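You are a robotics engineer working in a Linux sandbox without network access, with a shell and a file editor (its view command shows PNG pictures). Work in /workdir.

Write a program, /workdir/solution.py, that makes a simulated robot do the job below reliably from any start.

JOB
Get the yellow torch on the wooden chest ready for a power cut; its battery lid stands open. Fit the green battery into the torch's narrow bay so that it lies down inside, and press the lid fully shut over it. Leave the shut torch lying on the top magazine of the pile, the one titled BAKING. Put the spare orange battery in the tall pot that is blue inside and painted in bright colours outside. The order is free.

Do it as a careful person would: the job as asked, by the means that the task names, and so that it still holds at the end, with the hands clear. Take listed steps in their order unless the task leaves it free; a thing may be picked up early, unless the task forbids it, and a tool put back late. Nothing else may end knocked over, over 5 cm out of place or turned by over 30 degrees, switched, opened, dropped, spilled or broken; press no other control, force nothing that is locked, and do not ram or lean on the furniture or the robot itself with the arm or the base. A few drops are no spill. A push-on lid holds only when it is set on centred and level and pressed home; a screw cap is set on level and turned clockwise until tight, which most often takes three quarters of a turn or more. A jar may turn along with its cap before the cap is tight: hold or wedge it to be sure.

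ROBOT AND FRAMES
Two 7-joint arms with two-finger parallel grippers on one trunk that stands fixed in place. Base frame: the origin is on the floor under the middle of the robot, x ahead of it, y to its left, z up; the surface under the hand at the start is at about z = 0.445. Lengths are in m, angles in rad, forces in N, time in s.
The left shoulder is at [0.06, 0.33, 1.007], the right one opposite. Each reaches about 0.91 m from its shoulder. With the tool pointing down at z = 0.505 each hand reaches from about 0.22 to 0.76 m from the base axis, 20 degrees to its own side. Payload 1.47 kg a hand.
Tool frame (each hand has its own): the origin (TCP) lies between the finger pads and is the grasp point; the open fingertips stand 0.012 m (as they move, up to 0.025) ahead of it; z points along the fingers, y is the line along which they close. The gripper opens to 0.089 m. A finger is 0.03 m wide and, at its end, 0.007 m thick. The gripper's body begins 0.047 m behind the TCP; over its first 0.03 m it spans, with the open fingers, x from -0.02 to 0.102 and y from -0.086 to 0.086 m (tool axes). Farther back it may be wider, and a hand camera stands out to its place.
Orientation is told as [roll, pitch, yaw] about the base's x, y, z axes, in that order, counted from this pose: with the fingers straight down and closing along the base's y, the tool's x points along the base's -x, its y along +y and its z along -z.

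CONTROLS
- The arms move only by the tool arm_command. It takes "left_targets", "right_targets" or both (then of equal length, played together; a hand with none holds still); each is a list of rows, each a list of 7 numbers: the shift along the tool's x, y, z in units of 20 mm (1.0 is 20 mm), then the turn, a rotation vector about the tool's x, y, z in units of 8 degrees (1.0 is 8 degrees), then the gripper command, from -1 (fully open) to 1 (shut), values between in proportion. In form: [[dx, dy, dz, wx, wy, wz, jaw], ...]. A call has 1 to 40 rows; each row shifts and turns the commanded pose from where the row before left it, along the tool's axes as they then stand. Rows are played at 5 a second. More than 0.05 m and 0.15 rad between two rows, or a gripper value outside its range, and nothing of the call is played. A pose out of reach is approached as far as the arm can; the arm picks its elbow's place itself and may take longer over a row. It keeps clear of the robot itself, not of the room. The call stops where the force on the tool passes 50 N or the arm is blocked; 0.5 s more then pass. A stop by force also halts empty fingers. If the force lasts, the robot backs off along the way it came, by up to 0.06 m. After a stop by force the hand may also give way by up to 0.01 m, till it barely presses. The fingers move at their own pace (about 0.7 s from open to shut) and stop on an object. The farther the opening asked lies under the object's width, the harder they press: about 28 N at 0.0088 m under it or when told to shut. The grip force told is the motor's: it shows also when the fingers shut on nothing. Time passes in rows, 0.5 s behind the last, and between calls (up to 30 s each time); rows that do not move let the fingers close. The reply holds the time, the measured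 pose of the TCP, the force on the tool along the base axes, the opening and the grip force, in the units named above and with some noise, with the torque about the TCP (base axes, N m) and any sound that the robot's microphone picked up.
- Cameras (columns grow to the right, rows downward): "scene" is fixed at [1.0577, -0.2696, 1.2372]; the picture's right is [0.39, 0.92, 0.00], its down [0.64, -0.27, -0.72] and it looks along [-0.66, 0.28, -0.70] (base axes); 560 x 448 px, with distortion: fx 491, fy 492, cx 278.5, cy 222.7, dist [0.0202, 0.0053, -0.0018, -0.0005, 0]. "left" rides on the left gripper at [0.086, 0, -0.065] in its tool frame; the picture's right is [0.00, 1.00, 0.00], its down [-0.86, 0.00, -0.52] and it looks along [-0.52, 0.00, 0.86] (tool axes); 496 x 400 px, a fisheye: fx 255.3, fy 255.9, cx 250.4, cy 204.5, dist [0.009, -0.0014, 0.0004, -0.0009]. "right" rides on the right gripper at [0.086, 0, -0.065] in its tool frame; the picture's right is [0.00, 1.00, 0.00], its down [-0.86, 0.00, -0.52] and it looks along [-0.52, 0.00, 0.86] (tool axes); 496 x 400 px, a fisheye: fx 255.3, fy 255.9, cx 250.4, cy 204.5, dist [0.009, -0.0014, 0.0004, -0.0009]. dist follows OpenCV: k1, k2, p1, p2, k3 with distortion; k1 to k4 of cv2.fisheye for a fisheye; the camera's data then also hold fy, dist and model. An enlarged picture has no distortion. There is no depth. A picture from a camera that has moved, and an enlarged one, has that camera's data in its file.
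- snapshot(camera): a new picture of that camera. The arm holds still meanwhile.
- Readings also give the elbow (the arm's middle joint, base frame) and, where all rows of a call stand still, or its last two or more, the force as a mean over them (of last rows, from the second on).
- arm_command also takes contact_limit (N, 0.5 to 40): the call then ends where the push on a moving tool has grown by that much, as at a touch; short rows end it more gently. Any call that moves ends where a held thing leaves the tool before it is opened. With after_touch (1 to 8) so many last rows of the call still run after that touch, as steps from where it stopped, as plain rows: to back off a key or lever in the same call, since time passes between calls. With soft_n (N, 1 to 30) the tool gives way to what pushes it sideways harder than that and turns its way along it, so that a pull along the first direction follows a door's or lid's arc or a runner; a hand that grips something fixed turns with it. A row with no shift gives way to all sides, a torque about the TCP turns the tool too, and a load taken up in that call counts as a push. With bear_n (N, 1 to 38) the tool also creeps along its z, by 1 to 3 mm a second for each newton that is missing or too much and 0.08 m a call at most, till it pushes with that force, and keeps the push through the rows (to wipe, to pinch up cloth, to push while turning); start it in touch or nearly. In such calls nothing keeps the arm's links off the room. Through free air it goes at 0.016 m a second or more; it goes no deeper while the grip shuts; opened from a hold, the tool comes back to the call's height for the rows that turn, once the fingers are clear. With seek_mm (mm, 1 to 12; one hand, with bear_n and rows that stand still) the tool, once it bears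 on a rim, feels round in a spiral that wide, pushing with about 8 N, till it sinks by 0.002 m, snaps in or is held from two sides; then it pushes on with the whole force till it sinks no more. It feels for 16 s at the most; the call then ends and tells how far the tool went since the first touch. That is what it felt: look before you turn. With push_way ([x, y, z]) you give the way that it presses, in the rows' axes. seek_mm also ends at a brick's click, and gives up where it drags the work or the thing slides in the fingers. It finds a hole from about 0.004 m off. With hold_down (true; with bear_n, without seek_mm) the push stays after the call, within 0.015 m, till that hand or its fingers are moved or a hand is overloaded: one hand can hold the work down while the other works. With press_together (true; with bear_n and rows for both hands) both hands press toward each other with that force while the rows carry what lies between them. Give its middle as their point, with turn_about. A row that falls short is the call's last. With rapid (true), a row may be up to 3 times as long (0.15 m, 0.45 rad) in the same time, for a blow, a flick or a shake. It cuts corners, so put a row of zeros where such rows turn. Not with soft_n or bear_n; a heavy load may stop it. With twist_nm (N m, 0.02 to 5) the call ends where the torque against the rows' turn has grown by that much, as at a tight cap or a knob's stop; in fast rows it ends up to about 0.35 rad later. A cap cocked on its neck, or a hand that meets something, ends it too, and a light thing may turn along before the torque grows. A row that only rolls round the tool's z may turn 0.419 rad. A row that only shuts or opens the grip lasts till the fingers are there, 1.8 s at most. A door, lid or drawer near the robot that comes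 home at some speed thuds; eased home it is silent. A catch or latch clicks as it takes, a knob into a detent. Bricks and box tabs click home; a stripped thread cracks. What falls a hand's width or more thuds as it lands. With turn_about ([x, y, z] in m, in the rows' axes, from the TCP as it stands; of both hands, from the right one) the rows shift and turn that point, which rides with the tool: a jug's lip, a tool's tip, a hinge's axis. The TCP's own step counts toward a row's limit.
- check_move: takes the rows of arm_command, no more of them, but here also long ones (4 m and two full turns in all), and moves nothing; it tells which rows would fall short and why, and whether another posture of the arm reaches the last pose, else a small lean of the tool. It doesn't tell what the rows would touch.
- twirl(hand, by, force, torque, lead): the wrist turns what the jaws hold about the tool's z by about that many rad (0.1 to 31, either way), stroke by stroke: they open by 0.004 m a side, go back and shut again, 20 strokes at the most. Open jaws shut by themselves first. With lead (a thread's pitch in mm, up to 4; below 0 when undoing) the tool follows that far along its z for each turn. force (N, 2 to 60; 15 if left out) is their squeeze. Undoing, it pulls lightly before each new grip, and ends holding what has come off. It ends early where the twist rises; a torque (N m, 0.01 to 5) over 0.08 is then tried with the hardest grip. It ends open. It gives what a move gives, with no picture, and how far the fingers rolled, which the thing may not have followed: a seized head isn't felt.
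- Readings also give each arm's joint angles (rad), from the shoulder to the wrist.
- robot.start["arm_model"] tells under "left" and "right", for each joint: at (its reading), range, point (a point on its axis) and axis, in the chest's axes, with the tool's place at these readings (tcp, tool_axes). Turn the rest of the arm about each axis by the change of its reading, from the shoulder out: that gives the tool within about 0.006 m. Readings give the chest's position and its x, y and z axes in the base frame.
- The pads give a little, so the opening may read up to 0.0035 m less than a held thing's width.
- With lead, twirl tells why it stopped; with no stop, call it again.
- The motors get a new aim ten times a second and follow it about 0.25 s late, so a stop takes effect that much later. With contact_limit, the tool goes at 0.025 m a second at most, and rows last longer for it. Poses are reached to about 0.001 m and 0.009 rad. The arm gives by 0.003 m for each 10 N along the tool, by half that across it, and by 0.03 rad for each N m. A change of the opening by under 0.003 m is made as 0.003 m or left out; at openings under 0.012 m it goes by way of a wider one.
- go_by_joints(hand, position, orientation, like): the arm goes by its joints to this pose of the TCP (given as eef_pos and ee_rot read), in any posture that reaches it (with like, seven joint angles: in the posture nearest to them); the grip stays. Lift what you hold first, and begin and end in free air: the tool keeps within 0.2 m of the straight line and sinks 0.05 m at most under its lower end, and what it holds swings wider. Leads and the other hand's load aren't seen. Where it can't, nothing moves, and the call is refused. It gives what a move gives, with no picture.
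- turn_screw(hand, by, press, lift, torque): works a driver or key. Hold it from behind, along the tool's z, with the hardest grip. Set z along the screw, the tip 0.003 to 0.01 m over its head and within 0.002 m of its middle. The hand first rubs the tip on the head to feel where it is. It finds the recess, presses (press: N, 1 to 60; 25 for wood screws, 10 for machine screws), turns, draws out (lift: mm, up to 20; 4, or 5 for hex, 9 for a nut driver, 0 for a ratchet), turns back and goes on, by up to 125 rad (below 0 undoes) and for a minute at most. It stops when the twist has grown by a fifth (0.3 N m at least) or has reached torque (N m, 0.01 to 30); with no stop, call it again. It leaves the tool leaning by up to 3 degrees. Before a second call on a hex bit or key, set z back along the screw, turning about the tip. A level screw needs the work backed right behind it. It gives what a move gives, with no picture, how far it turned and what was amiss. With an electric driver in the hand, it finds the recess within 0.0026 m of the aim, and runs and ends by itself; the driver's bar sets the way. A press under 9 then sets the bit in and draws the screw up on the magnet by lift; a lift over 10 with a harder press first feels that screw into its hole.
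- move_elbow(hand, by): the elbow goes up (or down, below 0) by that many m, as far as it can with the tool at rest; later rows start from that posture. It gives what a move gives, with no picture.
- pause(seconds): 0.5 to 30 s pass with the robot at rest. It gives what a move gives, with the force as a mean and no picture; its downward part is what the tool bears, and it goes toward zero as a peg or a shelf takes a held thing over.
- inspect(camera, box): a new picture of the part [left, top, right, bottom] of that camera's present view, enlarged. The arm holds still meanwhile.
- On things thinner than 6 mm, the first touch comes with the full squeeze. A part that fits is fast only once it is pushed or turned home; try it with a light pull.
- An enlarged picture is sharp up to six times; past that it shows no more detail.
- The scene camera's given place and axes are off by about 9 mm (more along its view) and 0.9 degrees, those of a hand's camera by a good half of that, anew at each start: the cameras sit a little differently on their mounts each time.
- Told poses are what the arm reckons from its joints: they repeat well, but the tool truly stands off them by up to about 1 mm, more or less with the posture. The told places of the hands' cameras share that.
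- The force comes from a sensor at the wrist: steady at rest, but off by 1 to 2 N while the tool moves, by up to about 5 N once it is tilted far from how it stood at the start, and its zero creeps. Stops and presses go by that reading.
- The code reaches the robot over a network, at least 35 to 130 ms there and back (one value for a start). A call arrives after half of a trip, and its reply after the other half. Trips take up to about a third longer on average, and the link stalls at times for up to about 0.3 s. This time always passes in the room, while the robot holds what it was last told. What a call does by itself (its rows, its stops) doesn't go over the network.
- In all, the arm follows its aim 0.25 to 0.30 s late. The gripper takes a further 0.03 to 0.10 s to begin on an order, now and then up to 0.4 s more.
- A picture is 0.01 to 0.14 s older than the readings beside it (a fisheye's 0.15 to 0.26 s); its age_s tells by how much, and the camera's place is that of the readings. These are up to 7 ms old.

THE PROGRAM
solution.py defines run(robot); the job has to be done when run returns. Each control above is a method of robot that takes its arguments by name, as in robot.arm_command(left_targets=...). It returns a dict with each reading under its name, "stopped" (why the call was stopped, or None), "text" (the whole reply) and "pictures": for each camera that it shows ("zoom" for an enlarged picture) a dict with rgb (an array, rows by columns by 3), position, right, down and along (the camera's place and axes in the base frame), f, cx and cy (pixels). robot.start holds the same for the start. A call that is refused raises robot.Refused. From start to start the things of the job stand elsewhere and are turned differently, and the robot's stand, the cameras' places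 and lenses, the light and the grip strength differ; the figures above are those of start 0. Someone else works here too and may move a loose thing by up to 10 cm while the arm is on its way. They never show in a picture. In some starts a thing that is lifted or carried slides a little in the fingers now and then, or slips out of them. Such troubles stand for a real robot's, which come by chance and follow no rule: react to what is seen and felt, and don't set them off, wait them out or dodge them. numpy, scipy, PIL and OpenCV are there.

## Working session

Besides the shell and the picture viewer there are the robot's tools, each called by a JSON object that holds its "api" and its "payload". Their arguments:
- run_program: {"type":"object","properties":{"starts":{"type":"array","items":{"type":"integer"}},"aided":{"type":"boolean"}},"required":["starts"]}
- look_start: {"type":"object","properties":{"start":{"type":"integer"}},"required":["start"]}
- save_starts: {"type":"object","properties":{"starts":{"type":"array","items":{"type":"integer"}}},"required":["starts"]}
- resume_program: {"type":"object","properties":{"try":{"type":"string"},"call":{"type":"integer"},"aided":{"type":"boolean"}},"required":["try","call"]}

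Start 0 reads:
clock: 0.0
left_eef_pos: [0.6016, 0.2207, 0.8397]
left_ee_rot: [0.0, 0.0, 0.002]
left_ft_force: [0.0, 0.0, 0.0]
left_ft_torque: [0.0, 0.0, 0.0]
left_opening: 0.089
left_finger_force: 0.1
left_joint angles: [-0.562, 0.614, 0.887, 1.84, -0.572, 0.967, -2.566]
left_elbow: [0.247, 0.3999, 1.2268]
right_eef_pos: [0.5419, -0.1894, 0.833]
right_ee_rot: [0.0, 0.002, 0.0]
right_ft_force: [0.0, 0.0, 0.0]
right_ft_torque: [0.0, 0.0, 0.0]
right_opening: 0.089
right_finger_force: 0.0
right_joint angles: [-0.733, 0.588, 1.112, 2.051, -0.672, 0.927, -2.393]
right_elbow: [0.227, -0.417, 1.238]
chest position: [-0.0, -0.0001, 1.007]
chest axes: [[1.0, 0.0004, 0.0], [-0.0004, 1.0, 0.0], [0.0, 0.0, 1.0]]
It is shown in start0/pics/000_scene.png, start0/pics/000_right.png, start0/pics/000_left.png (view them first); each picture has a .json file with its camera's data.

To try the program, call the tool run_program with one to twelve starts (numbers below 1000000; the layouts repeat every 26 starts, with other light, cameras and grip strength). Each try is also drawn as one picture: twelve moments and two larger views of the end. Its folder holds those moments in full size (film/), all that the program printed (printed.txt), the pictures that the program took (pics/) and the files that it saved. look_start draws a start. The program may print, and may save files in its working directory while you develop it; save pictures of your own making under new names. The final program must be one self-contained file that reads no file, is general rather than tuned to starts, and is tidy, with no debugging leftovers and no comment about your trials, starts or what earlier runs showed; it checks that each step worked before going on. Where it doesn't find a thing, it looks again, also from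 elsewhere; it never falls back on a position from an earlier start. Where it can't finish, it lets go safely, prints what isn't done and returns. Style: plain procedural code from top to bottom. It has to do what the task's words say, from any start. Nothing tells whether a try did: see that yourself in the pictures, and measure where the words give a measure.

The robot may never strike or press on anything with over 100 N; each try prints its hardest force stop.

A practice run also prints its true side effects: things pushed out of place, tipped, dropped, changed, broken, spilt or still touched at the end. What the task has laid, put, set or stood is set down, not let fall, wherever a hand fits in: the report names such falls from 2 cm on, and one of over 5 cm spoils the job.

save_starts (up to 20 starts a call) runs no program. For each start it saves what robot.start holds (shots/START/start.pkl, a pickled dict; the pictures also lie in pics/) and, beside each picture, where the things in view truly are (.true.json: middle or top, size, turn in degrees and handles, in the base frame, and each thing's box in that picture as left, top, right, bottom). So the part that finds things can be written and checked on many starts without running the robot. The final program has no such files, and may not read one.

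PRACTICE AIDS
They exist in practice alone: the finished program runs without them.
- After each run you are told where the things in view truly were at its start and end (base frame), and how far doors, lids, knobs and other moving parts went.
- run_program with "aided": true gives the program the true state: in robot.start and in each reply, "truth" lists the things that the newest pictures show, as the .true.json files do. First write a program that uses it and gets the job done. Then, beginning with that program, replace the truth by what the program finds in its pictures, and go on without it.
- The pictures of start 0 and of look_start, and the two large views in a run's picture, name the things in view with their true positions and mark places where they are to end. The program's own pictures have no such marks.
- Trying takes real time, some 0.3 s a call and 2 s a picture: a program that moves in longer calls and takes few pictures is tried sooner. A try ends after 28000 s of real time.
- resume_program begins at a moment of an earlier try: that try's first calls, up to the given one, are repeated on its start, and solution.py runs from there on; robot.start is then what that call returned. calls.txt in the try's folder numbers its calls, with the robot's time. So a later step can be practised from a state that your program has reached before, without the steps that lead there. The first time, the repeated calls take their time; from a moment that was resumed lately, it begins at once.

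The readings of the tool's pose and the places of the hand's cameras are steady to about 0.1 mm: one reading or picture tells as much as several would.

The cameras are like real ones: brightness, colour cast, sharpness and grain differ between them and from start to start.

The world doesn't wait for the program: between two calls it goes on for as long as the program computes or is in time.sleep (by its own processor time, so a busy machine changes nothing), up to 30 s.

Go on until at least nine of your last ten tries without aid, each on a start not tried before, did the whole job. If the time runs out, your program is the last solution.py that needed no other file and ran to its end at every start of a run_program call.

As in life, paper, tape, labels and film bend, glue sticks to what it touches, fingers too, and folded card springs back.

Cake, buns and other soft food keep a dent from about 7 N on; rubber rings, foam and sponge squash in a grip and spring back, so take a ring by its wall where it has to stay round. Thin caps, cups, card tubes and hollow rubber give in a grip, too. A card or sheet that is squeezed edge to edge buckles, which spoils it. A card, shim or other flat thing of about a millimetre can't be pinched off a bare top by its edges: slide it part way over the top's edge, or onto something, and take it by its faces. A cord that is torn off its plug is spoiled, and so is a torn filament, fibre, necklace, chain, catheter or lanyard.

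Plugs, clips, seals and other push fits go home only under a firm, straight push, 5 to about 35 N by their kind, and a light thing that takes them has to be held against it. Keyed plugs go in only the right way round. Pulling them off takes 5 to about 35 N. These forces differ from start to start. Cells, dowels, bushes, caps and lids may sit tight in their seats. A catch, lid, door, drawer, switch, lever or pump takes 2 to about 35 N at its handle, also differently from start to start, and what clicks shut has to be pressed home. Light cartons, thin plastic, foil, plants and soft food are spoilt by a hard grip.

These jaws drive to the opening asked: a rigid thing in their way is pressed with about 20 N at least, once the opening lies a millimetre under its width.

```bash
cd /workdir; ls -laR . | head -60; nproc; free -g; python3 -c "import numpy, scipy, cv2, PIL; print(numpy.__version__, scipy.__version__, cv2.__version__, PIL.__version__)"; python3 --version; cat start0/pics/*.json
```

```text
.:
total 16
drwxr-xr-x  4 agent agent 4096 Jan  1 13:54 .
drwxr-xr-x 22 root  root  4096 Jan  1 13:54 ..
drwxr-xr-x  2 agent agent 4096 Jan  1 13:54 pics
drwxr-xr-x  3 agent agent 4096 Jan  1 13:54 start0

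./pics:
total 8
drwxr-xr-x 2 agent agent 4096 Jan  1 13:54 .
drwxr-xr-x 4 agent agent 4096 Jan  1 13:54 ..

./start0:
total 12
drwxr-xr-x 3 agent agent 4096 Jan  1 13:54 .
drwxr-xr-x 4 agent agent 4096 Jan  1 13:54 ..
drwxr-xr-x 2 agent agent 4096 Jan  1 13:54 pics

./start0/pics:
total 1096
drwxr-xr-x 2 agent agent   4096 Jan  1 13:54 .
drwxr-xr-x 3 agent agent   4096 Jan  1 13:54 ..
-rw-r--r-- 1 agent agent    269 Jan  1  1970 000_left.json
-rw-r--r-- 1 agent agent 352048 Jan  1  1970 000_left.png
-rw-r--r-- 1 agent agent    267 Jan  1  1970 000_right.json
-rw-r--r-- 1 agent agent 320369 Jan  1  1970 000_right.png
-rw-r--r-- 1 agent agent    275 Jan  1  1970 000_scene.json
-rw-r--r-- 1 agent agent 424747 Jan  1  1970 000_scene.png
2
               total        used        free      shared  buff/cache   available
Mem:               3           0           3           0           0           3
Swap:              0           0           0
2.3.5 1.16.1 4.12.0 12.3.0
Python 3.13.15
{"position": [0.5141, 0.22, 0.9047], "right": [-0.0013, 1.0, 0.0001], "down": [0.8567, 0.0012, 0.5159], "along": [0.5159, 0.0008, -0.8567], "f": 255.3, "cx": 250.4, "cy": 204.5, "fy": 255.9, "dist": [0.009, -0.0014, 0.0004, -0.0009], "model": "fisheye", "age_s": 0.167}{"position": [0.455, -0.189, 0.8983], "right": [-0.0002, 1.0, 0.0], "down": [0.8574, 0.0002, 0.5147], "along": [0.5147, 0.0001, -0.8574], "f": 255.3, "cx": 250.4, "cy": 204.5, "fy": 255.9, "dist": [0.009, -0.0014, 0.0004, -0.0009], "model": "fisheye", "age_s": 0.163}{"position": [1.0577, -0.2696, 1.2372], "right": [0.3917, 0.9201, 0.0], "down": [0.641, -0.2729, -0.7174], "along": [-0.6601, 0.281, -0.6966], "f": 491.0, "cx": 278.5, "cy": 222.7, "fy": 492.0, "dist": [0.0202, 0.0053, -0.0018, -0.0005, 0], "model": "radial", "age_s": 0.116}
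```

View /workdir/start0/pics/000_scene.png

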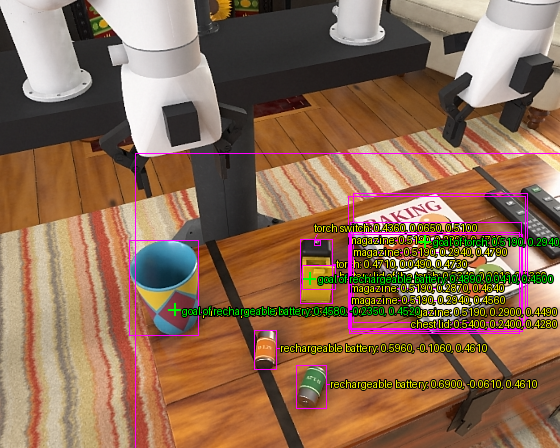

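View /workdir/start0/pics/000_right.png

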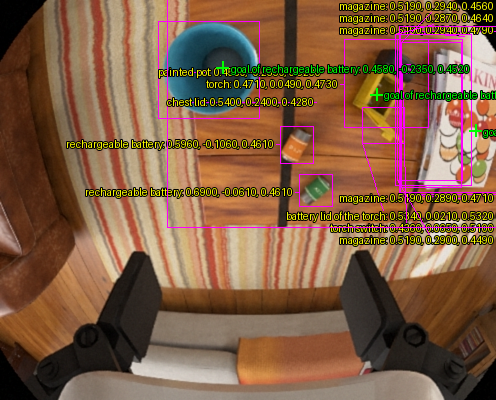

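View /workdir/start0/pics/000_left.png

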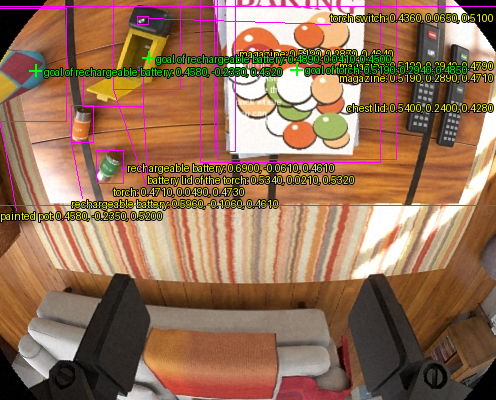

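{"api": "save_starts", "payload": {"starts": [0,1,2,3,4,5,6,7,8,9,10,11,12]}}

```text
shots/0: start.pkl, pics/000_scene.true.json, pics/000_right.true.json, pics/000_left.true.json
shots/1: start.pkl, pics/000_scene.true.json, pics/000_right.true.json, pics/000_left.true.json
shots/2: start.pkl, pics/000_scene.true.json, pics/000_right.true.json, pics/000_left.true.json
shots/3: start.pkl, pics/000_scene.true.json, pics/000_right.true.json, pics/000_left.true.json
shots/4: start.pkl, pics/000_scene.true.json, pics/000_right.true.json, pics/000_left.true.json
shots/5: start.pkl, pics/000_scene.true.json, pics/000_right.true.json, pics/000_left.true.json
shots/6: start.pkl, pics/000_scene.true.json, pics/000_right.true.json, pics/000_left.true.json
shots/7: start.pkl, pics/000_scene.true.json, pics/000_right.true.json, pics/000_left.true.json
shots/8: start.pkl, pics/000_scene.true.json, pics/000_right.true.json, pics/000_left.true.json
shots/9: start.pkl, pics/000_scene.true.json, pics/000_right.true.json, pics/000_left.true.json
shots/10: start.pkl, pics/000_scene.true.json, pics/000_right.true.json, pics/000_left.true.json
shots/11: start.pkl, pics/000_scene.true.json, pics/000_right.true.json, pics/000_left.true.json
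shots/12: start.pkl, pics/000_scene.true.json, pics/000_right.true.json, pics/000_left.true.json
```

```bash
cd /workdir; ls -R shots/0; cat shots/0/pics/000_scene.true.json; python3 -c "
import pickle
d=pickle.load(open('shots/0/start.pkl','rb'))
for k,v in d.items():
    if k=='pictures':
        for c,p in v.items(): print(c,{a:(b if a!='rgb' else b.shape) for a,b in p.items()})
    else: print(k,repr(v))
"
```

```text
shots/0:
pics
start.pkl

shots/0/pics:
000_left.json
000_left.png
000_left.true.json
000_right.json
000_right.png
000_right.true.json
000_scene.json
000_scene.png
000_scene.true.json
{"time_s": 0.0, "things": [{"name": "rechargeable battery", "centre": [0.69, -0.061, 0.461], "size": [0.033, 0.061, 0.031], "yaw": -134.0, "tilt": 0, "foot_top_z": [0.445, 0.476], "box": [296, 365, 326, 408]}, {"name": "battery bay of the torch", "top": [0.489, 0.041, 0.45], "size": [0.039, 0.066], "yaw": -114.0}, {"name": "battery lid of the torch", "centre": [0.534, 0.021, 0.532], "handles": [[0.545, 0.016, 0.559]], "moves": "turns", "axis": [0.41, 0.91, 0.0], "pivot": [0.527, 0.024, 0.49], "now": 100.0, "shut_open": [0.0, 100.0], "box": [302, 265, 335, 289]}, {"name": "torch", "centre": [0.471, 0.049, 0.473], "size": [0.062, 0.124, 0.056], "yaw": -114.0, "tilt": 0, "foot_top_z": [0.445, 0.501], "box": [300, 239, 332, 303]}, {"name": "magazine", "centre": [0.519, 0.294, 0.479], "size": [0.215, 0.29, 0.008], "yaw": 91.0, "tilt": 0, "foot_top_z": [0.475, 0.482], "box": [353, 193, 527, 322]}, {"name": "rechargeable battery", "centre": [0.596, -0.106, 0.461], "size": [0.033, 0.061, 0.031], "yaw": 64.0, "tilt": 0, "foot_top_z": [0.445, 0.476], "box": [254, 330, 276, 369]}, {"name": "painted pot", "centre": [0.458, -0.235, 0.52], "size": [0.112, 0.112, 0.15], "yaw": 95.0, "tilt":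 0, "foot_top_z": [0.445, 0.595], "box": [129, 240, 198, 335]}, {"name": "magazine", "centre": [0.519, 0.289, 0.471], "size": [0.215, 0.29, 0.008], "yaw": 98.0, "tilt": 0, "foot_top_z": [0.467, 0.475], "box": [348, 196, 525, 328]}, {"name": "magazine", "centre": [0.519, 0.287, 0.464], "size": [0.215, 0.29, 0.008], "yaw": 90.0, "tilt": 0, "foot_top_z": [0.46, 0.467], "box": [350, 222, 521, 329]}, {"name": "magazine", "centre": [0.519, 0.294, 0.456], "size": [0.215, 0.29, 0.008], "yaw": 96.0, "tilt": 0, "foot_top_z": [0.452, 0.46], "box": [351, 234, 522, 331]}, {"name": "torch switch", "centre": [0.436, 0.065, 0.51], "handles": [[0.437, 0.065, 0.514]], "moves": "turns", "axis": [-0.41, -0.91, 0.0], "pivot": [0.432, 0.067, 0.501], "now": -0.0, "shut_open": [0.0, 50.0], "box": [314, 240, 320, 245]}, {"name": "magazine", "centre": [0.519, 0.29, 0.449], "size": [0.215, 0.29, 0.008], "yaw": 94.0, "tilt": 0, "foot_top_z": [0.445, 0.452], "box": [349, 232, 519, 333]}, {"name": "chest lid", "centre": [0.54, 0.24, 0.428], "handles": [[0.785, 0.42, 0.428]], "moves": "turns", "axis": [0.0, -1.0, 0.0], "pivot": [0.291, 0.24, 0.411], "now": -0.0, "shut_open": [0.0, 98.0], "box": [135, 153, 565, 450]}]}stopped None
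text 'clock: 0.0\nleft_eef_pos: [0.6016, 0.2207, 0.8397]\nleft_ee_rot: [0.0, 0.0, 0.002]\nleft_ft_force: [0.0, 0.0, 0.0]\nleft_ft_torque: [0.0, 0.0, 0.0]\nleft_opening: 0.089\nleft_finger_force: 0.1\nleft_joint angles: [-0.562, 0.614, 0.887, 1.84, -0.572, 0.967, -2.566]\nleft_elbow: [0.247, 0.3999, 1.2268]\nright_eef_pos: [0.5419, -0.1894, 0.833]\nright_ee_rot: [0.0, 0.002, 0.0]\nright_ft_force: [0.0, 0.0, 0.0]\nright_ft_torque: [0.0, 0.0, 0.0]\nright_opening: 0.089\nright_finger_force: 0.0\nright_joint angles: [-0.733, 0.588, 1.112, 2.051, -0.672, 0.927, -2.393]\nright_elbow: [0.227, -0.417, 1.238]\nchest position: [-0.0, -0.0001, 1.007]\nchest axes: [[1.0, 0.0004, 0.0], [-0.0004, 1.0, 0.0], [0.0, 0.0, 1.0]]'
clock 0.0
left_eef_pos [0.6016, 0.2207, 0.8397]
left_ee_rot [0.0, 0.0, 0.002]
left_ft_force [0.0, 0.0, 0.0]
left_ft_torque [0.0, 0.0, 0.0]
left_opening 0.089
left_finger_force 0.1
left_joint angles [-0.562, 0.614, 0.887, 1.84, -0.572, 0.967, -2.566]
left_elbow [0.247, 0.3999, 1.2268]
right_eef_pos [0.5419, -0.1894, 0.833]
right_ee_rot [0.0, 0.002, 0.0]
right_ft_force [0.0, 0.0, 0.0]
right_ft_torque [0.0, 0.0, 0.0]
right_opening 0.089
right_finger_force 0.0
right_joint angles [-0.733, 0.588, 1.112, 2.051, -0.672, 0.927, -2.393]
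right_elbow [0.227, -0.417, 1.238]
chest position [-0.0, -0.0001, 1.007]
chest axes [[1.0, 0.0004, 0.0], [-0.0004, 1.0, 0.0], [0.0, 0.0, 1.0]]
scene {'position': array([ 1.0577, -0.2696,  1.2372]), 'right': array([0.3917, 0.9201, 0.    ]), 'down': array([ 0.641 , -0.2729, -0.7174]), 'along': array([-0.6601,  0.281 , -0.6966]), 'f': 491.0, 'cx': 278.5, 'cy': 222.7, 'fy': 492.0, 'dist': array([ 0.0202,  0.0053, -0.0018, -0.0005,  0.    ]), 'model': 'radial', 'age_s': 0.116, 'rgb': (448, 560, 3)}
right {'position': array([ 0.455 , -0.189 ,  0.8983]), 'right': array([-2.e-04,  1.e+00,  0.e+00]), 'down': array([8.574e-01, 2.000e-04, 5.147e-01]), 'along': array([ 5.147e-01,  1.000e-04, -8.574e-01]), 'f': 255.3, 'cx': 250.4, 'cy': 204.5, 'fy': 255.9, 'dist': array([ 0.009 , -0.0014,  0.0004, -0.0009]), 'model': 'fisheye', 'age_s': 0.163, 'rgb': (400, 496, 3)}
left {'position': array([0.5141, 0.22  , 0.9047]), 'right': array([-1.3e-03,  1.0e+00,  1.0e-04]), 'down': array([0.8567, 0.0012, 0.5159]), 'along': array([ 5.159e-01,  8.000e-04, -8.567e-01]), 'f': 255.3, 'cx': 250.4, 'cy': 204.5, 'fy': 255.9, 'dist': array([ 0.009 , -0.0014,  0.0004, -0.0009]), 'model': 'fisheye', 'age_s': 0.167, 'rgb': (400, 496, 3)}
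arm_model {'left': {'at': [-0.56217, 0.61418, 0.88645, 1.8387, -0.57282, 0.96761, -2.56581], 'range': [[-3.05433, 3.05433], [-2.02458, 2.05949], [-3.05433, 3.05433], [-0.05236, 3.15905], [-3.05433, 3.05433], [-1.65806, 3.10669], [-3.05433, 3.05433]], 'point': [[0.06, 0.33, 0.0], [0.06, 0.33, 0.0], [0.2029, 0.42, 0.2395], [0.2475, 0.4, 0.2203], [0.5379, 0.2618, 0.0795], [0.5379, 0.2618, 0.0795], [0.6017, 0.2204, -0.0175]], 'axis': [[0.0, 0.0, -1.0], [-0.533, 0.8461, 0.0], [-0.4876, -0.3072, -0.8173], [0.1988, 0.8724, -0.4465], [-0.6907, 0.448, 0.5677], [0.5439, 0.8391, -0.0004], [0.0007, 0.0, 1.0]], 'slides': [False, False, False, False, False, False, False], 'tcp': [0.6016, 0.2204, -0.1673], 'tool_axes': [[-1.0, -0.0006, 0.0007], [-0.0006, 1.0, 0.0], [-0.0007, 0.0, -1.0]]}, 'right': {'at': [-0.73356, 0.58887, 1.11195, 2.05094, -0.6716, 0.92607, -2.3932], 'range': [[-3.05433, 3.05433], [-2.02458, 2.05949], [-3.05433, 3.05433], [-0.05236, 3.15905], [-3.05433, 3.05433], [-1.65806, 3.10669], [-3.05433, 3.05433]], 'point': [[0.06, -0.33, 0.0], [0.06, -0.33, 0.0], [0.1809, -0.4389, 0.2437], [0.2268, -0.4169, 0.2307], [0.4866, -0.2413, 0.0728], [0.4866, -0.2413, 0.0728], [0.5421, -0.1896, -0.0243]], 'axis': [[0.0, 0.0, 1.0], [0.6695, 0.7428, 0.0], [0.4126, -0.3718, 0.8316], [-0.2573, 0.8282, 0.4979], [0.5845, 0.5437, -0.6023], [-0.6803, 0.733, 0.0015], [-0.0023, 0.0, -1.0]], 'slides': [False, False, False, False, False, False, False], 'tcp': [0.5417, -0.1896, -0.1741], 'tool_axes': [[-1.0, 0.0002, 0.0023], [0.0002, 1.0, 0.0], [-0.0023, 0.0, -1.0]]}}
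```

```bash
cd /workdir; mkdir -p dev; cat > dev/montage.py <<'E'
import sys, pickle, numpy as np, cv2
def mont(ims, cols):
    h=max(i.shape[0] for i in ims); w=max(i.shape[1] for i in ims)
    rows=(len(ims)+cols-1)//cols
    M=np.zeros((rows*h,cols*w,3),np.uint8)
    for k,i in enumerate(ims):
        if i.ndim==2: i=np.dstack([i]*3)
        M[k//cols*h:k//cols*h+i.shape[0],k%cols*w:k%cols*w+i.shape[1]]=i
    return M
if __name__=='__main__':
    cam=sys.argv[1]; ims=[]
    for s in sys.argv[3:]:
        d=pickle.load(open(f'shots/{s}/start.pkl','rb'))
        im=d['pictures'][cam]['rgb'][:,:,::-1].copy()
        cv2.putText(im,s,(5,20),0,0.7,(0,255,0),2)
        ims.append(im)
    cv2.imwrite(sys.argv[2],mont(ims,3))
E
python3 dev/montage.py scene dev/m1.png 0 1 2 3 4 5; python3 dev/montage.py scene dev/m2.png 6 7 8 9 10 11
cat > dev/truth.py <<'E'
import json,sys,pickle
for s in sys.argv[1:]:
    th={}
    for c in ['scene','left','right']:
        for t in json.load(open(f'shots/{s}/pics/000_{c}.true.json'))['things']:
            th[(t['name'],tuple(t.get('centre',t.get('top'))))]=t
    d=pickle.load(open(f'shots/{s}/start.pkl','rb'))
    print('==',s,d['left_eef_pos'],d['right_eef_pos'],d['chest position'],d['pictures']['scene']['position'])
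    mags=[t for t in th.values() if t['name']=='magazine']
    top=max(mags,key=lambda t:t['centre'][2])
    for k,t in sorted(th.items()):
        if t['name']=='magazine' and t is not top: continue
        if t['name'] in('chest lid',): print('  chest',t['centre'],t['axis']); continue
        print('  ',t['name'][:14],{a:b for a,b in t.items() if a not in('name','box','tilt','moves','shut_open')}, len(mags) if t is top else '')
E
python3 dev/truth.py 0 1 2 3 4 5 6 7 8 9 10 11 12 | sed "s/'//g"
```

```text
== 0 [0.6016, 0.2207, 0.8397] [0.5419, -0.1894, 0.833] [-0.0, -0.0001, 1.007] [ 1.0577 -0.2696  1.2372]
   battery bay of {top: [0.489, 0.041, 0.45], size: [0.039, 0.066], yaw: -114.0} 
   battery lid of {centre: [0.534, 0.021, 0.532], handles: [[0.545, 0.016, 0.559]], axis: [0.41, 0.91, 0.0], pivot: [0.527, 0.024, 0.49], now: 100.0} 
  chest [0.54, 0.24, 0.428] [0.0, -1.0, 0.0]
   magazine {centre: [0.519, 0.294, 0.479], size: [0.215, 0.29, 0.008], yaw: 91.0, foot_top_z: [0.475, 0.482]} 5
   painted pot {centre: [0.458, -0.235, 0.52], size: [0.112, 0.112, 0.15], yaw: 95.0, foot_top_z: [0.445, 0.595]} 
   rechargeable b {centre: [0.596, -0.106, 0.461], size: [0.033, 0.061, 0.031], yaw: 64.0, foot_top_z: [0.445, 0.476]} 
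   rechargeable b {centre: [0.69, -0.061, 0.461], size: [0.033, 0.061, 0.031], yaw: -134.0, foot_top_z: [0.445, 0.476]} 
   torch {centre: [0.471, 0.049, 0.473], size: [0.062, 0.124, 0.056], yaw: -114.0, foot_top_z: [0.445, 0.501]} 
   torch switch {centre: [0.436, 0.065, 0.51], handles: [[0.437, 0.065, 0.514]], axis: [-0.41, -0.91, 0.0], pivot: [0.432, 0.067, 0.501], now: -0.0} 
== 1 [0.6078, 0.1855, 0.8251] [0.3433, -0.1875, 0.8387] [-0.0, -0.0001, 1.0069] [ 0.7919 -0.4583  1.2957]
   battery bay of {top: [0.489, -0.032, 0.45], size: [0.039, 0.066], yaw: 95.0} 
   battery lid of {centre: [0.44, -0.036, 0.532], handles: [[0.428, -0.037, 0.559]], axis: [0.09, -1.0, 0.0], pivot: [0.448, -0.035, 0.49], now: 100.0} 
  chest [0.49, 0.19, 0.428] [0.0, -1.0, 0.0]
   magazine {centre: [0.435, 0.355, 0.479], size: [0.215, 0.29, 0.008], yaw: 91.0, foot_top_z: [0.475, 0.482]} 5
   painted pot {centre: [0.382, -0.243, 0.52], size: [0.112, 0.112, 0.15], yaw: 37.0, foot_top_z: [0.445, 0.595]} 
   rechargeable b {centre: [0.593, 0.103, 0.461], size: [0.033, 0.061, 0.031], yaw: 110.0, foot_top_z: [0.445, 0.476]} 
   rechargeable b {centre: [0.639, -0.116, 0.461], size: [0.033, 0.061, 0.031], yaw: 120.0, foot_top_z: [0.445, 0.476]} 
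   torch {centre: [0.509, -0.03, 0.473], size: [0.062, 0.124, 0.056], yaw: 95.0, foot_top_z: [0.445, 0.501]} 
   torch switch {centre: [0.548, -0.026, 0.51], handles: [[0.546, -0.026, 0.514]], axis: [-0.09, 1.0, 0.0], pivot: [0.552, -0.026, 0.501], now: -0.0} 
== 2 [0.4617, 0.028, 0.816] [0.3248, -0.2193, 0.8433] [0.0002, -0.0001, 1.0071] [0.9824 0.1688 1.2868]
   battery bay of {top: [0.292, -0.071, 0.45], size: [0.039, 0.066], yaw: 132.0} 
   battery lid of {centre: [0.256, -0.104, 0.532], handles: [[0.247, -0.112, 0.559]], axis: [0.67, -0.74, 0.0], pivot: [0.262, -0.099, 0.49], now: 100.0} 
  chest [0.49, 0.19, 0.428] [0.0, -1.0, 0.0]
   magazine {centre: [0.435, 0.198, 0.479], size: [0.215, 0.29, 0.008], yaw: 91.0, foot_top_z: [0.475, 0.482]} 5
   painted pot {centre: [0.349, -0.289, 0.52], size: [0.112, 0.112, 0.15], yaw: -77.0, foot_top_z: [0.445, 0.595]} 
   rechargeable b {centre: [0.523, -0.157, 0.461], size: [0.033, 0.061, 0.031], yaw: -97.0, foot_top_z: [0.445, 0.476]} 
   rechargeable b {centre: [0.616, -0.262, 0.461], size: [0.033, 0.061, 0.031], yaw: 138.0, foot_top_z: [0.445, 0.476]} 
   torch {centre: [0.307, -0.058, 0.473], size: [0.062, 0.124, 0.056], yaw: 132.0, foot_top_z: [0.445, 0.501]} 
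   torch switch {centre: [0.336, -0.032, 0.51], handles: [[0.334, -0.033, 0.514]], axis: [-0.67, 0.74, 0.0], pivot: [0.339, -0.029, 0.501], now: -0.0} 
== 3 [0.5856, 0.277, 0.8455] [0.5233, -0.1445, 0.8625] [0.0, -0.0, 1.0071] [0.9643 0.2519 1.3594]
   battery bay of {top: [0.48, 0.115, 0.45], size: [0.039, 0.066], yaw: 80.0} 
   battery lid of {centre: [0.432, 0.123, 0.532], handles: [[0.42, 0.125, 0.559]], axis: [-0.17, -0.99, 0.0], pivot: [0.44, 0.121, 0.49], now: 100.0} 
  chest [0.59, 0.24, 0.428] [0.0, -1.0, 0.0]
   magazine {centre: [0.535, 0.364, 0.479], size: [0.215, 0.29, 0.008], yaw: 91.0, foot_top_z: [0.475, 0.482]} 5
   painted pot {centre: [0.457, -0.181, 0.52], size: [0.112, 0.112, 0.15], yaw: 4.0, foot_top_z: [0.445, 0.595]} 
   rechargeable b {centre: [0.551, -0.036, 0.461], size: [0.033, 0.061, 0.031], yaw: 98.0, foot_top_z: [0.445, 0.476]} 
   rechargeable b {centre: [0.584, -0.165, 0.461], size: [0.033, 0.061, 0.031], yaw: -167.0, foot_top_z: [0.445, 0.476]} 
   torch {centre: [0.5, 0.111, 0.473], size: [0.062, 0.124, 0.056], yaw: 80.0, foot_top_z: [0.445, 0.501]} 
   torch switch {centre: [0.538, 0.105, 0.51], handles: [[0.536, 0.105, 0.514]], axis: [0.17, 0.99, 0.0], pivot: [0.542, 0.104, 0.501], now: -0.0} 
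== 4 [0.5955, 0.2829, 0.8304] [0.5625, -0.1992, 0.8087] [0.0, 0.0001, 1.0071] [1.0417 0.1332 1.2448]
   battery bay of {top: [0.488, 0.015, 0.45], size: [0.039, 0.066], yaw: 139.0} 
   battery lid of {centre: [0.456, -0.022, 0.532], handles: [[0.448, -0.031, 0.559]], axis: [0.76, -0.65, 0.0], pivot: [0.461, -0.016, 0.49], now: 100.0} 
  chest [0.49, 0.24, 0.428] [0.0, -1.0, 0.0]
   magazine {centre: [0.524, 0.294, 0.479], size: [0.215, 0.29, 0.008], yaw: 91.0, foot_top_z: [0.475, 0.482]} 5
   painted pot {centre: [0.304, 0.046, 0.52], size: [0.112, 0.112, 0.15], yaw: -88.0, foot_top_z: [0.445, 0.595]} 
   rechargeable b {centre: [0.551, -0.204, 0.461], size: [0.033, 0.061, 0.031], yaw: -31.0, foot_top_z: [0.445, 0.476]} 
   rechargeable b {centre: [0.582, -0.124, 0.461], size: [0.033, 0.061, 0.031], yaw: -91.0, foot_top_z: [0.445, 0.476]} 
   torch {centre: [0.501, 0.03, 0.473], size: [0.062, 0.124, 0.056], yaw: 139.0, foot_top_z: [0.445, 0.501]} 
   torch switch {centre: [0.526, 0.06, 0.51], handles: [[0.525, 0.058, 0.514]], axis: [-0.76, 0.65, 0.0], pivot: [0.529, 0.063, 0.501], now: -0.0} 
== 5 [0.5487, 0.1018, 0.9091] [0.3003, -0.2513, 0.8753] [0.0001, -0.0, 1.0071] [0.1849 0.5838 1.378 ]
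   battery bay of {top: [0.534, -0.086, 0.45], size: [0.039, 0.066], yaw: -74.0} 
   battery lid of {centre: [0.581, -0.072, 0.532], handles: [[0.593, -0.069, 0.559]], axis: [-0.27, 0.96, 0.0], pivot: [0.573, -0.075, 0.49], now: 100.0} 
   magazine {centre: [0.545, 0.194, 0.479], size: [0.215, 0.29, 0.008], yaw: 91.0, foot_top_z: [0.475, 0.482]} 2
   painted pot {centre: [0.313, -0.183, 0.52], size: [0.112, 0.112, 0.15], yaw: 151.0, foot_top_z: [0.445, 0.595]} 
   rechargeable b {centre: [0.516, -0.243, 0.461], size: [0.033, 0.061, 0.031], yaw: 115.0, foot_top_z: [0.445, 0.476]} 
   rechargeable b {centre: [0.674, -0.307, 0.461], size: [0.033, 0.061, 0.031], yaw: -60.0, foot_top_z: [0.445, 0.476]} 
   torch {centre: [0.514, -0.091, 0.473], size: [0.062, 0.124, 0.056], yaw: -74.0, foot_top_z: [0.445, 0.501]} 
   torch switch {centre: [0.477, -0.101, 0.51], handles: [[0.479, -0.101, 0.514]], axis: [0.27, -0.96, 0.0], pivot: [0.473, -0.103, 0.501], now: -0.0} 
== 6 [0.5957, 0.2363, 0.8931] [0.3351, -0.6213, 0.8566] [-0.0001, -0.0001, 1.0071] [1.1245 0.2109 1.1599]
   battery bay of {top: [0.386, 0.003, 0.45], size: [0.039, 0.066], yaw: -121.0} 
   battery lid of {centre: [0.428, -0.022, 0.532], handles: [[0.438, -0.028, 0.559]], axis: [0.51, 0.86, 0.0], pivot: [0.421, -0.018, 0.49], now: 100.0} 
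   magazine {centre: [0.477, 0.244, 0.479], size: [0.215, 0.29, 0.008], yaw: 91.0, foot_top_z: [0.475, 0.482]} 3
   painted pot {centre: [0.335, -0.163, 0.52], size: [0.112, 0.112, 0.15], yaw: 121.0, foot_top_z: [0.445, 0.595]} 
   rechargeable b {centre: [0.512, -0.103, 0.461], size: [0.033, 0.061, 0.031], yaw: 23.0, foot_top_z: [0.445, 0.476]} 
   rechargeable b {centre: [0.541, -0.237, 0.461], size: [0.033, 0.061, 0.031], yaw: 82.0, foot_top_z: [0.445, 0.476]} 
   torch {centre: [0.369, 0.013, 0.473], size: [0.062, 0.124, 0.056], yaw: -121.0, foot_top_z: [0.445, 0.501]} 
== 7 [0.5824, 0.2668, 0.8777] [0.5605, -0.2564, 0.8394] [-0.0, -0.0, 1.0071] [ 0.8491 -0.3053  1.3955]
   battery bay of {top: [0.439, 0.034, 0.45], size: [0.039, 0.066], yaw: 15.0} 
   battery lid of {centre: [0.426, 0.081, 0.532], handles: [[0.423, 0.093, 0.559]], axis: [-0.97, -0.26, 0.0], pivot: [0.428, 0.074, 0.49], now: 100.0} 
   magazine {centre: [0.535, 0.305, 0.479], size: [0.215, 0.29, 0.008], yaw: 91.0, foot_top_z: [0.475, 0.482]} 5
   painted pot {centre: [0.633, -0.236, 0.52], size: [0.112, 0.112, 0.15], yaw: -112.0, foot_top_z: [0.445, 0.595]} 
   rechargeable b {centre: [0.452, -0.292, 0.461], size: [0.033, 0.061, 0.031], yaw: 158.0, foot_top_z: [0.445, 0.476]} 
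   rechargeable b {centre: [0.607, -0.115, 0.461], size: [0.033, 0.061, 0.031], yaw: 67.0, foot_top_z: [0.445, 0.476]} 
   torch {centre: [0.444, 0.015, 0.473], size: [0.062, 0.124, 0.056], yaw: 15.0, foot_top_z: [0.445, 0.501]} 
   torch switch {centre: [0.454, -0.023, 0.51], handles: [[0.454, -0.021, 0.514]], axis: [0.97, 0.26, 0.0], pivot: [0.455, -0.027, 0.501], now: -0.0} 
== 8 [0.6136, 0.1842, 0.8416] [0.561, -0.2733, 0.8906] [-0.0001, -0.0002, 1.0071] [ 0.0639 -0.5921  1.137 ]
   battery bay of {top: [0.708, -0.126, 0.45], size: [0.039, 0.066], yaw: -169.0} 
   battery lid of {centre: [0.717, -0.173, 0.532], handles: [[0.72, -0.186, 0.559]], axis: [0.98, 0.19, 0.0], pivot: [0.716, -0.166, 0.49], now: 100.0} 
  chest [0.54, 0.14, 0.428] [0.0, -1.0, 0.0]
   magazine {centre: [0.485, 0.265, 0.479], size: [0.215, 0.29, 0.008], yaw: 91.0, foot_top_z: [0.475, 0.482]} 5
   painted pot {centre: [0.385, -0.021, 0.52], size: [0.112, 0.112, 0.15], yaw: 30.0, foot_top_z: [0.445, 0.595]} 
   rechargeable b {centre: [0.52, -0.205, 0.461], size: [0.033, 0.061, 0.031], yaw: -17.0, foot_top_z: [0.445, 0.476]} 
   rechargeable b {centre: [0.642, -0.002, 0.461], size: [0.033, 0.061, 0.031], yaw: -108.0, foot_top_z: [0.445, 0.476]} 
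   torch {centre: [0.704, -0.106, 0.473], size: [0.062, 0.124, 0.056], yaw: -169.0, foot_top_z: [0.445, 0.501]} 
   torch switch {centre: [0.696, -0.068, 0.51], handles: [[0.696, -0.07, 0.514]], axis: [-0.98, -0.19, 0.0], pivot: [0.695, -0.064, 0.501], now: -0.0} 
== 9 [0.6082, 0.2013, 0.8262] [0.3194, -0.2268, 0.8502] [-0.0, 0.0001, 1.007] [ 1.2563 -0.111   1.6018]
   battery bay of {top: [0.566, -0.076, 0.45], size: [0.039, 0.066], yaw: 82.0} 
   battery lid of {centre: [0.518, -0.069, 0.532], handles: [[0.505, -0.068, 0.559]], axis: [-0.13, -0.99, 0.0], pivot: [0.525, -0.07, 0.49], now: 100.0} 
  chest [0.54, 0.14, 0.428] [0.0, -1.0, 0.0]
   magazine {centre: [0.447, 0.194, 0.479], size: [0.215, 0.29, 0.008], yaw: 91.0, foot_top_z: [0.475, 0.482]} 5
   painted pot {centre: [0.35, -0.088, 0.52], size: [0.112, 0.112, 0.15], yaw: -83.0, foot_top_z: [0.445, 0.595]} 
   rechargeable b {centre: [0.596, -0.301, 0.461], size: [0.033, 0.061, 0.031], yaw: -86.0, foot_top_z: [0.445, 0.476]} 
   rechargeable b {centre: [0.714, -0.212, 0.461], size: [0.033, 0.061, 0.031], yaw: -144.0, foot_top_z: [0.445, 0.476]} 
   torch {centre: [0.586, -0.078, 0.473], size: [0.062, 0.124, 0.056], yaw: 82.0, foot_top_z: [0.445, 0.501]} 
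   torch switch {centre: [0.624, -0.084, 0.51], handles: [[0.623, -0.083, 0.514]], axis: [0.13, 0.99, 0.0], pivot: [0.629, -0.084, 0.501], now: -0.0} 
== 10 [0.5275, 0.0809, 0.8822] [0.3066, -0.6455, 0.8172] [-0.0002, -0.0, 1.007] [ 0.5747 -0.8324  1.369 ]
   battery bay of {top: [0.589, -0.084, 0.45], size: [0.039, 0.066], yaw: -74.0} 
   battery lid of {centre: [0.636, -0.07, 0.532], handles: [[0.647, -0.067, 0.559]], axis: [-0.28, 0.96, 0.0], pivot: [0.628, -0.072, 0.49], now: 100.0} 
   magazine {centre: [0.535, 0.166, 0.479], size: [0.215, 0.29, 0.008], yaw: 91.0, foot_top_z: [0.475, 0.482]} 5
   painted pot {centre: [0.414, -0.181, 0.52], size: [0.112, 0.112, 0.15], yaw: 92.0, foot_top_z: [0.445, 0.595]} 
   rechargeable b {centre: [0.535, -0.227, 0.461], size: [0.033, 0.061, 0.031], yaw: -129.0, foot_top_z: [0.445, 0.476]} 
   rechargeable b {centre: [0.719, -0.144, 0.461], size: [0.033, 0.061, 0.031], yaw: -125.0, foot_top_z: [0.445, 0.476]} 
   torch {centre: [0.569, -0.089, 0.473], size: [0.062, 0.124, 0.056], yaw: -74.0, foot_top_z: [0.445, 0.501]} 
   torch switch {centre: [0.532, -0.1, 0.51], handles: [[0.534, -0.1, 0.514]], axis: [0.28, -0.96, 0.0], pivot: [0.528, -0.101, 0.501], now: -0.0} 
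== 11 [0.5324, 0.048, 0.9127] [0.3235, -0.2208, 0.8185] [0.0001, 0.0001, 1.0071] [ 0.6876 -0.5286  1.3632]
   battery bay of {top: [0.464, -0.161, 0.45], size: [0.039, 0.066], yaw: -18.0} 
   battery lid of {centre: [0.478, -0.115, 0.532], handles: [[0.482, -0.103, 0.559]], axis: [-0.95, 0.31, 0.0], pivot: [0.476, -0.122, 0.49], now: 100.0} 
   magazine {centre: [0.369, 0.194, 0.479], size: [0.215, 0.29, 0.008], yaw: 91.0, foot_top_z: [0.475, 0.482]} 1
   painted pot {centre: [0.293, -0.127, 0.52], size: [0.112, 0.112, 0.15], yaw: 114.0, foot_top_z: [0.445, 0.595]} 
   rechargeable b {centre: [0.639, -0.279, 0.461], size: [0.033, 0.061, 0.031], yaw: 101.0, foot_top_z: [0.445, 0.476]} 
   rechargeable b {centre: [0.653, -0.135, 0.461], size: [0.033, 0.061, 0.031], yaw: 149.0, foot_top_z: [0.445, 0.476]} 
   torch {centre: [0.457, -0.18, 0.473], size: [0.062, 0.124, 0.056], yaw: -18.0, foot_top_z: [0.445, 0.501]} 
   torch switch {centre: [0.446, -0.217, 0.51], handles: [[0.446, -0.216, 0.514]], axis: [0.95, -0.31, 0.0], pivot: [0.444, -0.221, 0.501], now: -0.0} 
== 12 [0.5135, 0.329, 0.9123] [0.4786, -0.1094, 0.8643] [-0.0, 0.0001, 1.007] [0.8171 0.6453 1.2423]
   battery bay of {top: [0.531, 0.075, 0.45], size: [0.039, 0.066], yaw: 9.0} 
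   battery lid of {centre: [0.523, 0.123, 0.532], handles: [[0.521, 0.136, 0.559]], axis: [-0.99, -0.16, 0.0], pivot: [0.524, 0.116, 0.49], now: 100.0} 
   magazine {centre: [0.485, 0.358, 0.479], size: [0.215, 0.29, 0.008], yaw: 91.0, foot_top_z: [0.475, 0.482]} 2
   painted pot {centre: [0.38, -0.023, 0.52], size: [0.112, 0.112, 0.15], yaw: -139.0, foot_top_z: [0.445, 0.595]} 
   rechargeable b {centre: [0.47, -0.209, 0.461], size: [0.033, 0.061, 0.031], yaw: -130.0, foot_top_z: [0.445, 0.476]} 
   rechargeable b {centre: [0.642, -0.12, 0.461], size: [0.033, 0.061, 0.031], yaw: 137.0, foot_top_z: [0.445, 0.476]} 
   torch {centre: [0.534, 0.055, 0.473], size: [0.062, 0.124, 0.056], yaw: 9.0, foot_top_z: [0.445, 0.501]} 
   torch switch {centre: [0.54, 0.017, 0.51], handles: [[0.54, 0.019, 0.514]], axis: [0.99, 0.16, 0.0], pivot: [0.541, 0.013, 0.501], now: -0.0} 
```

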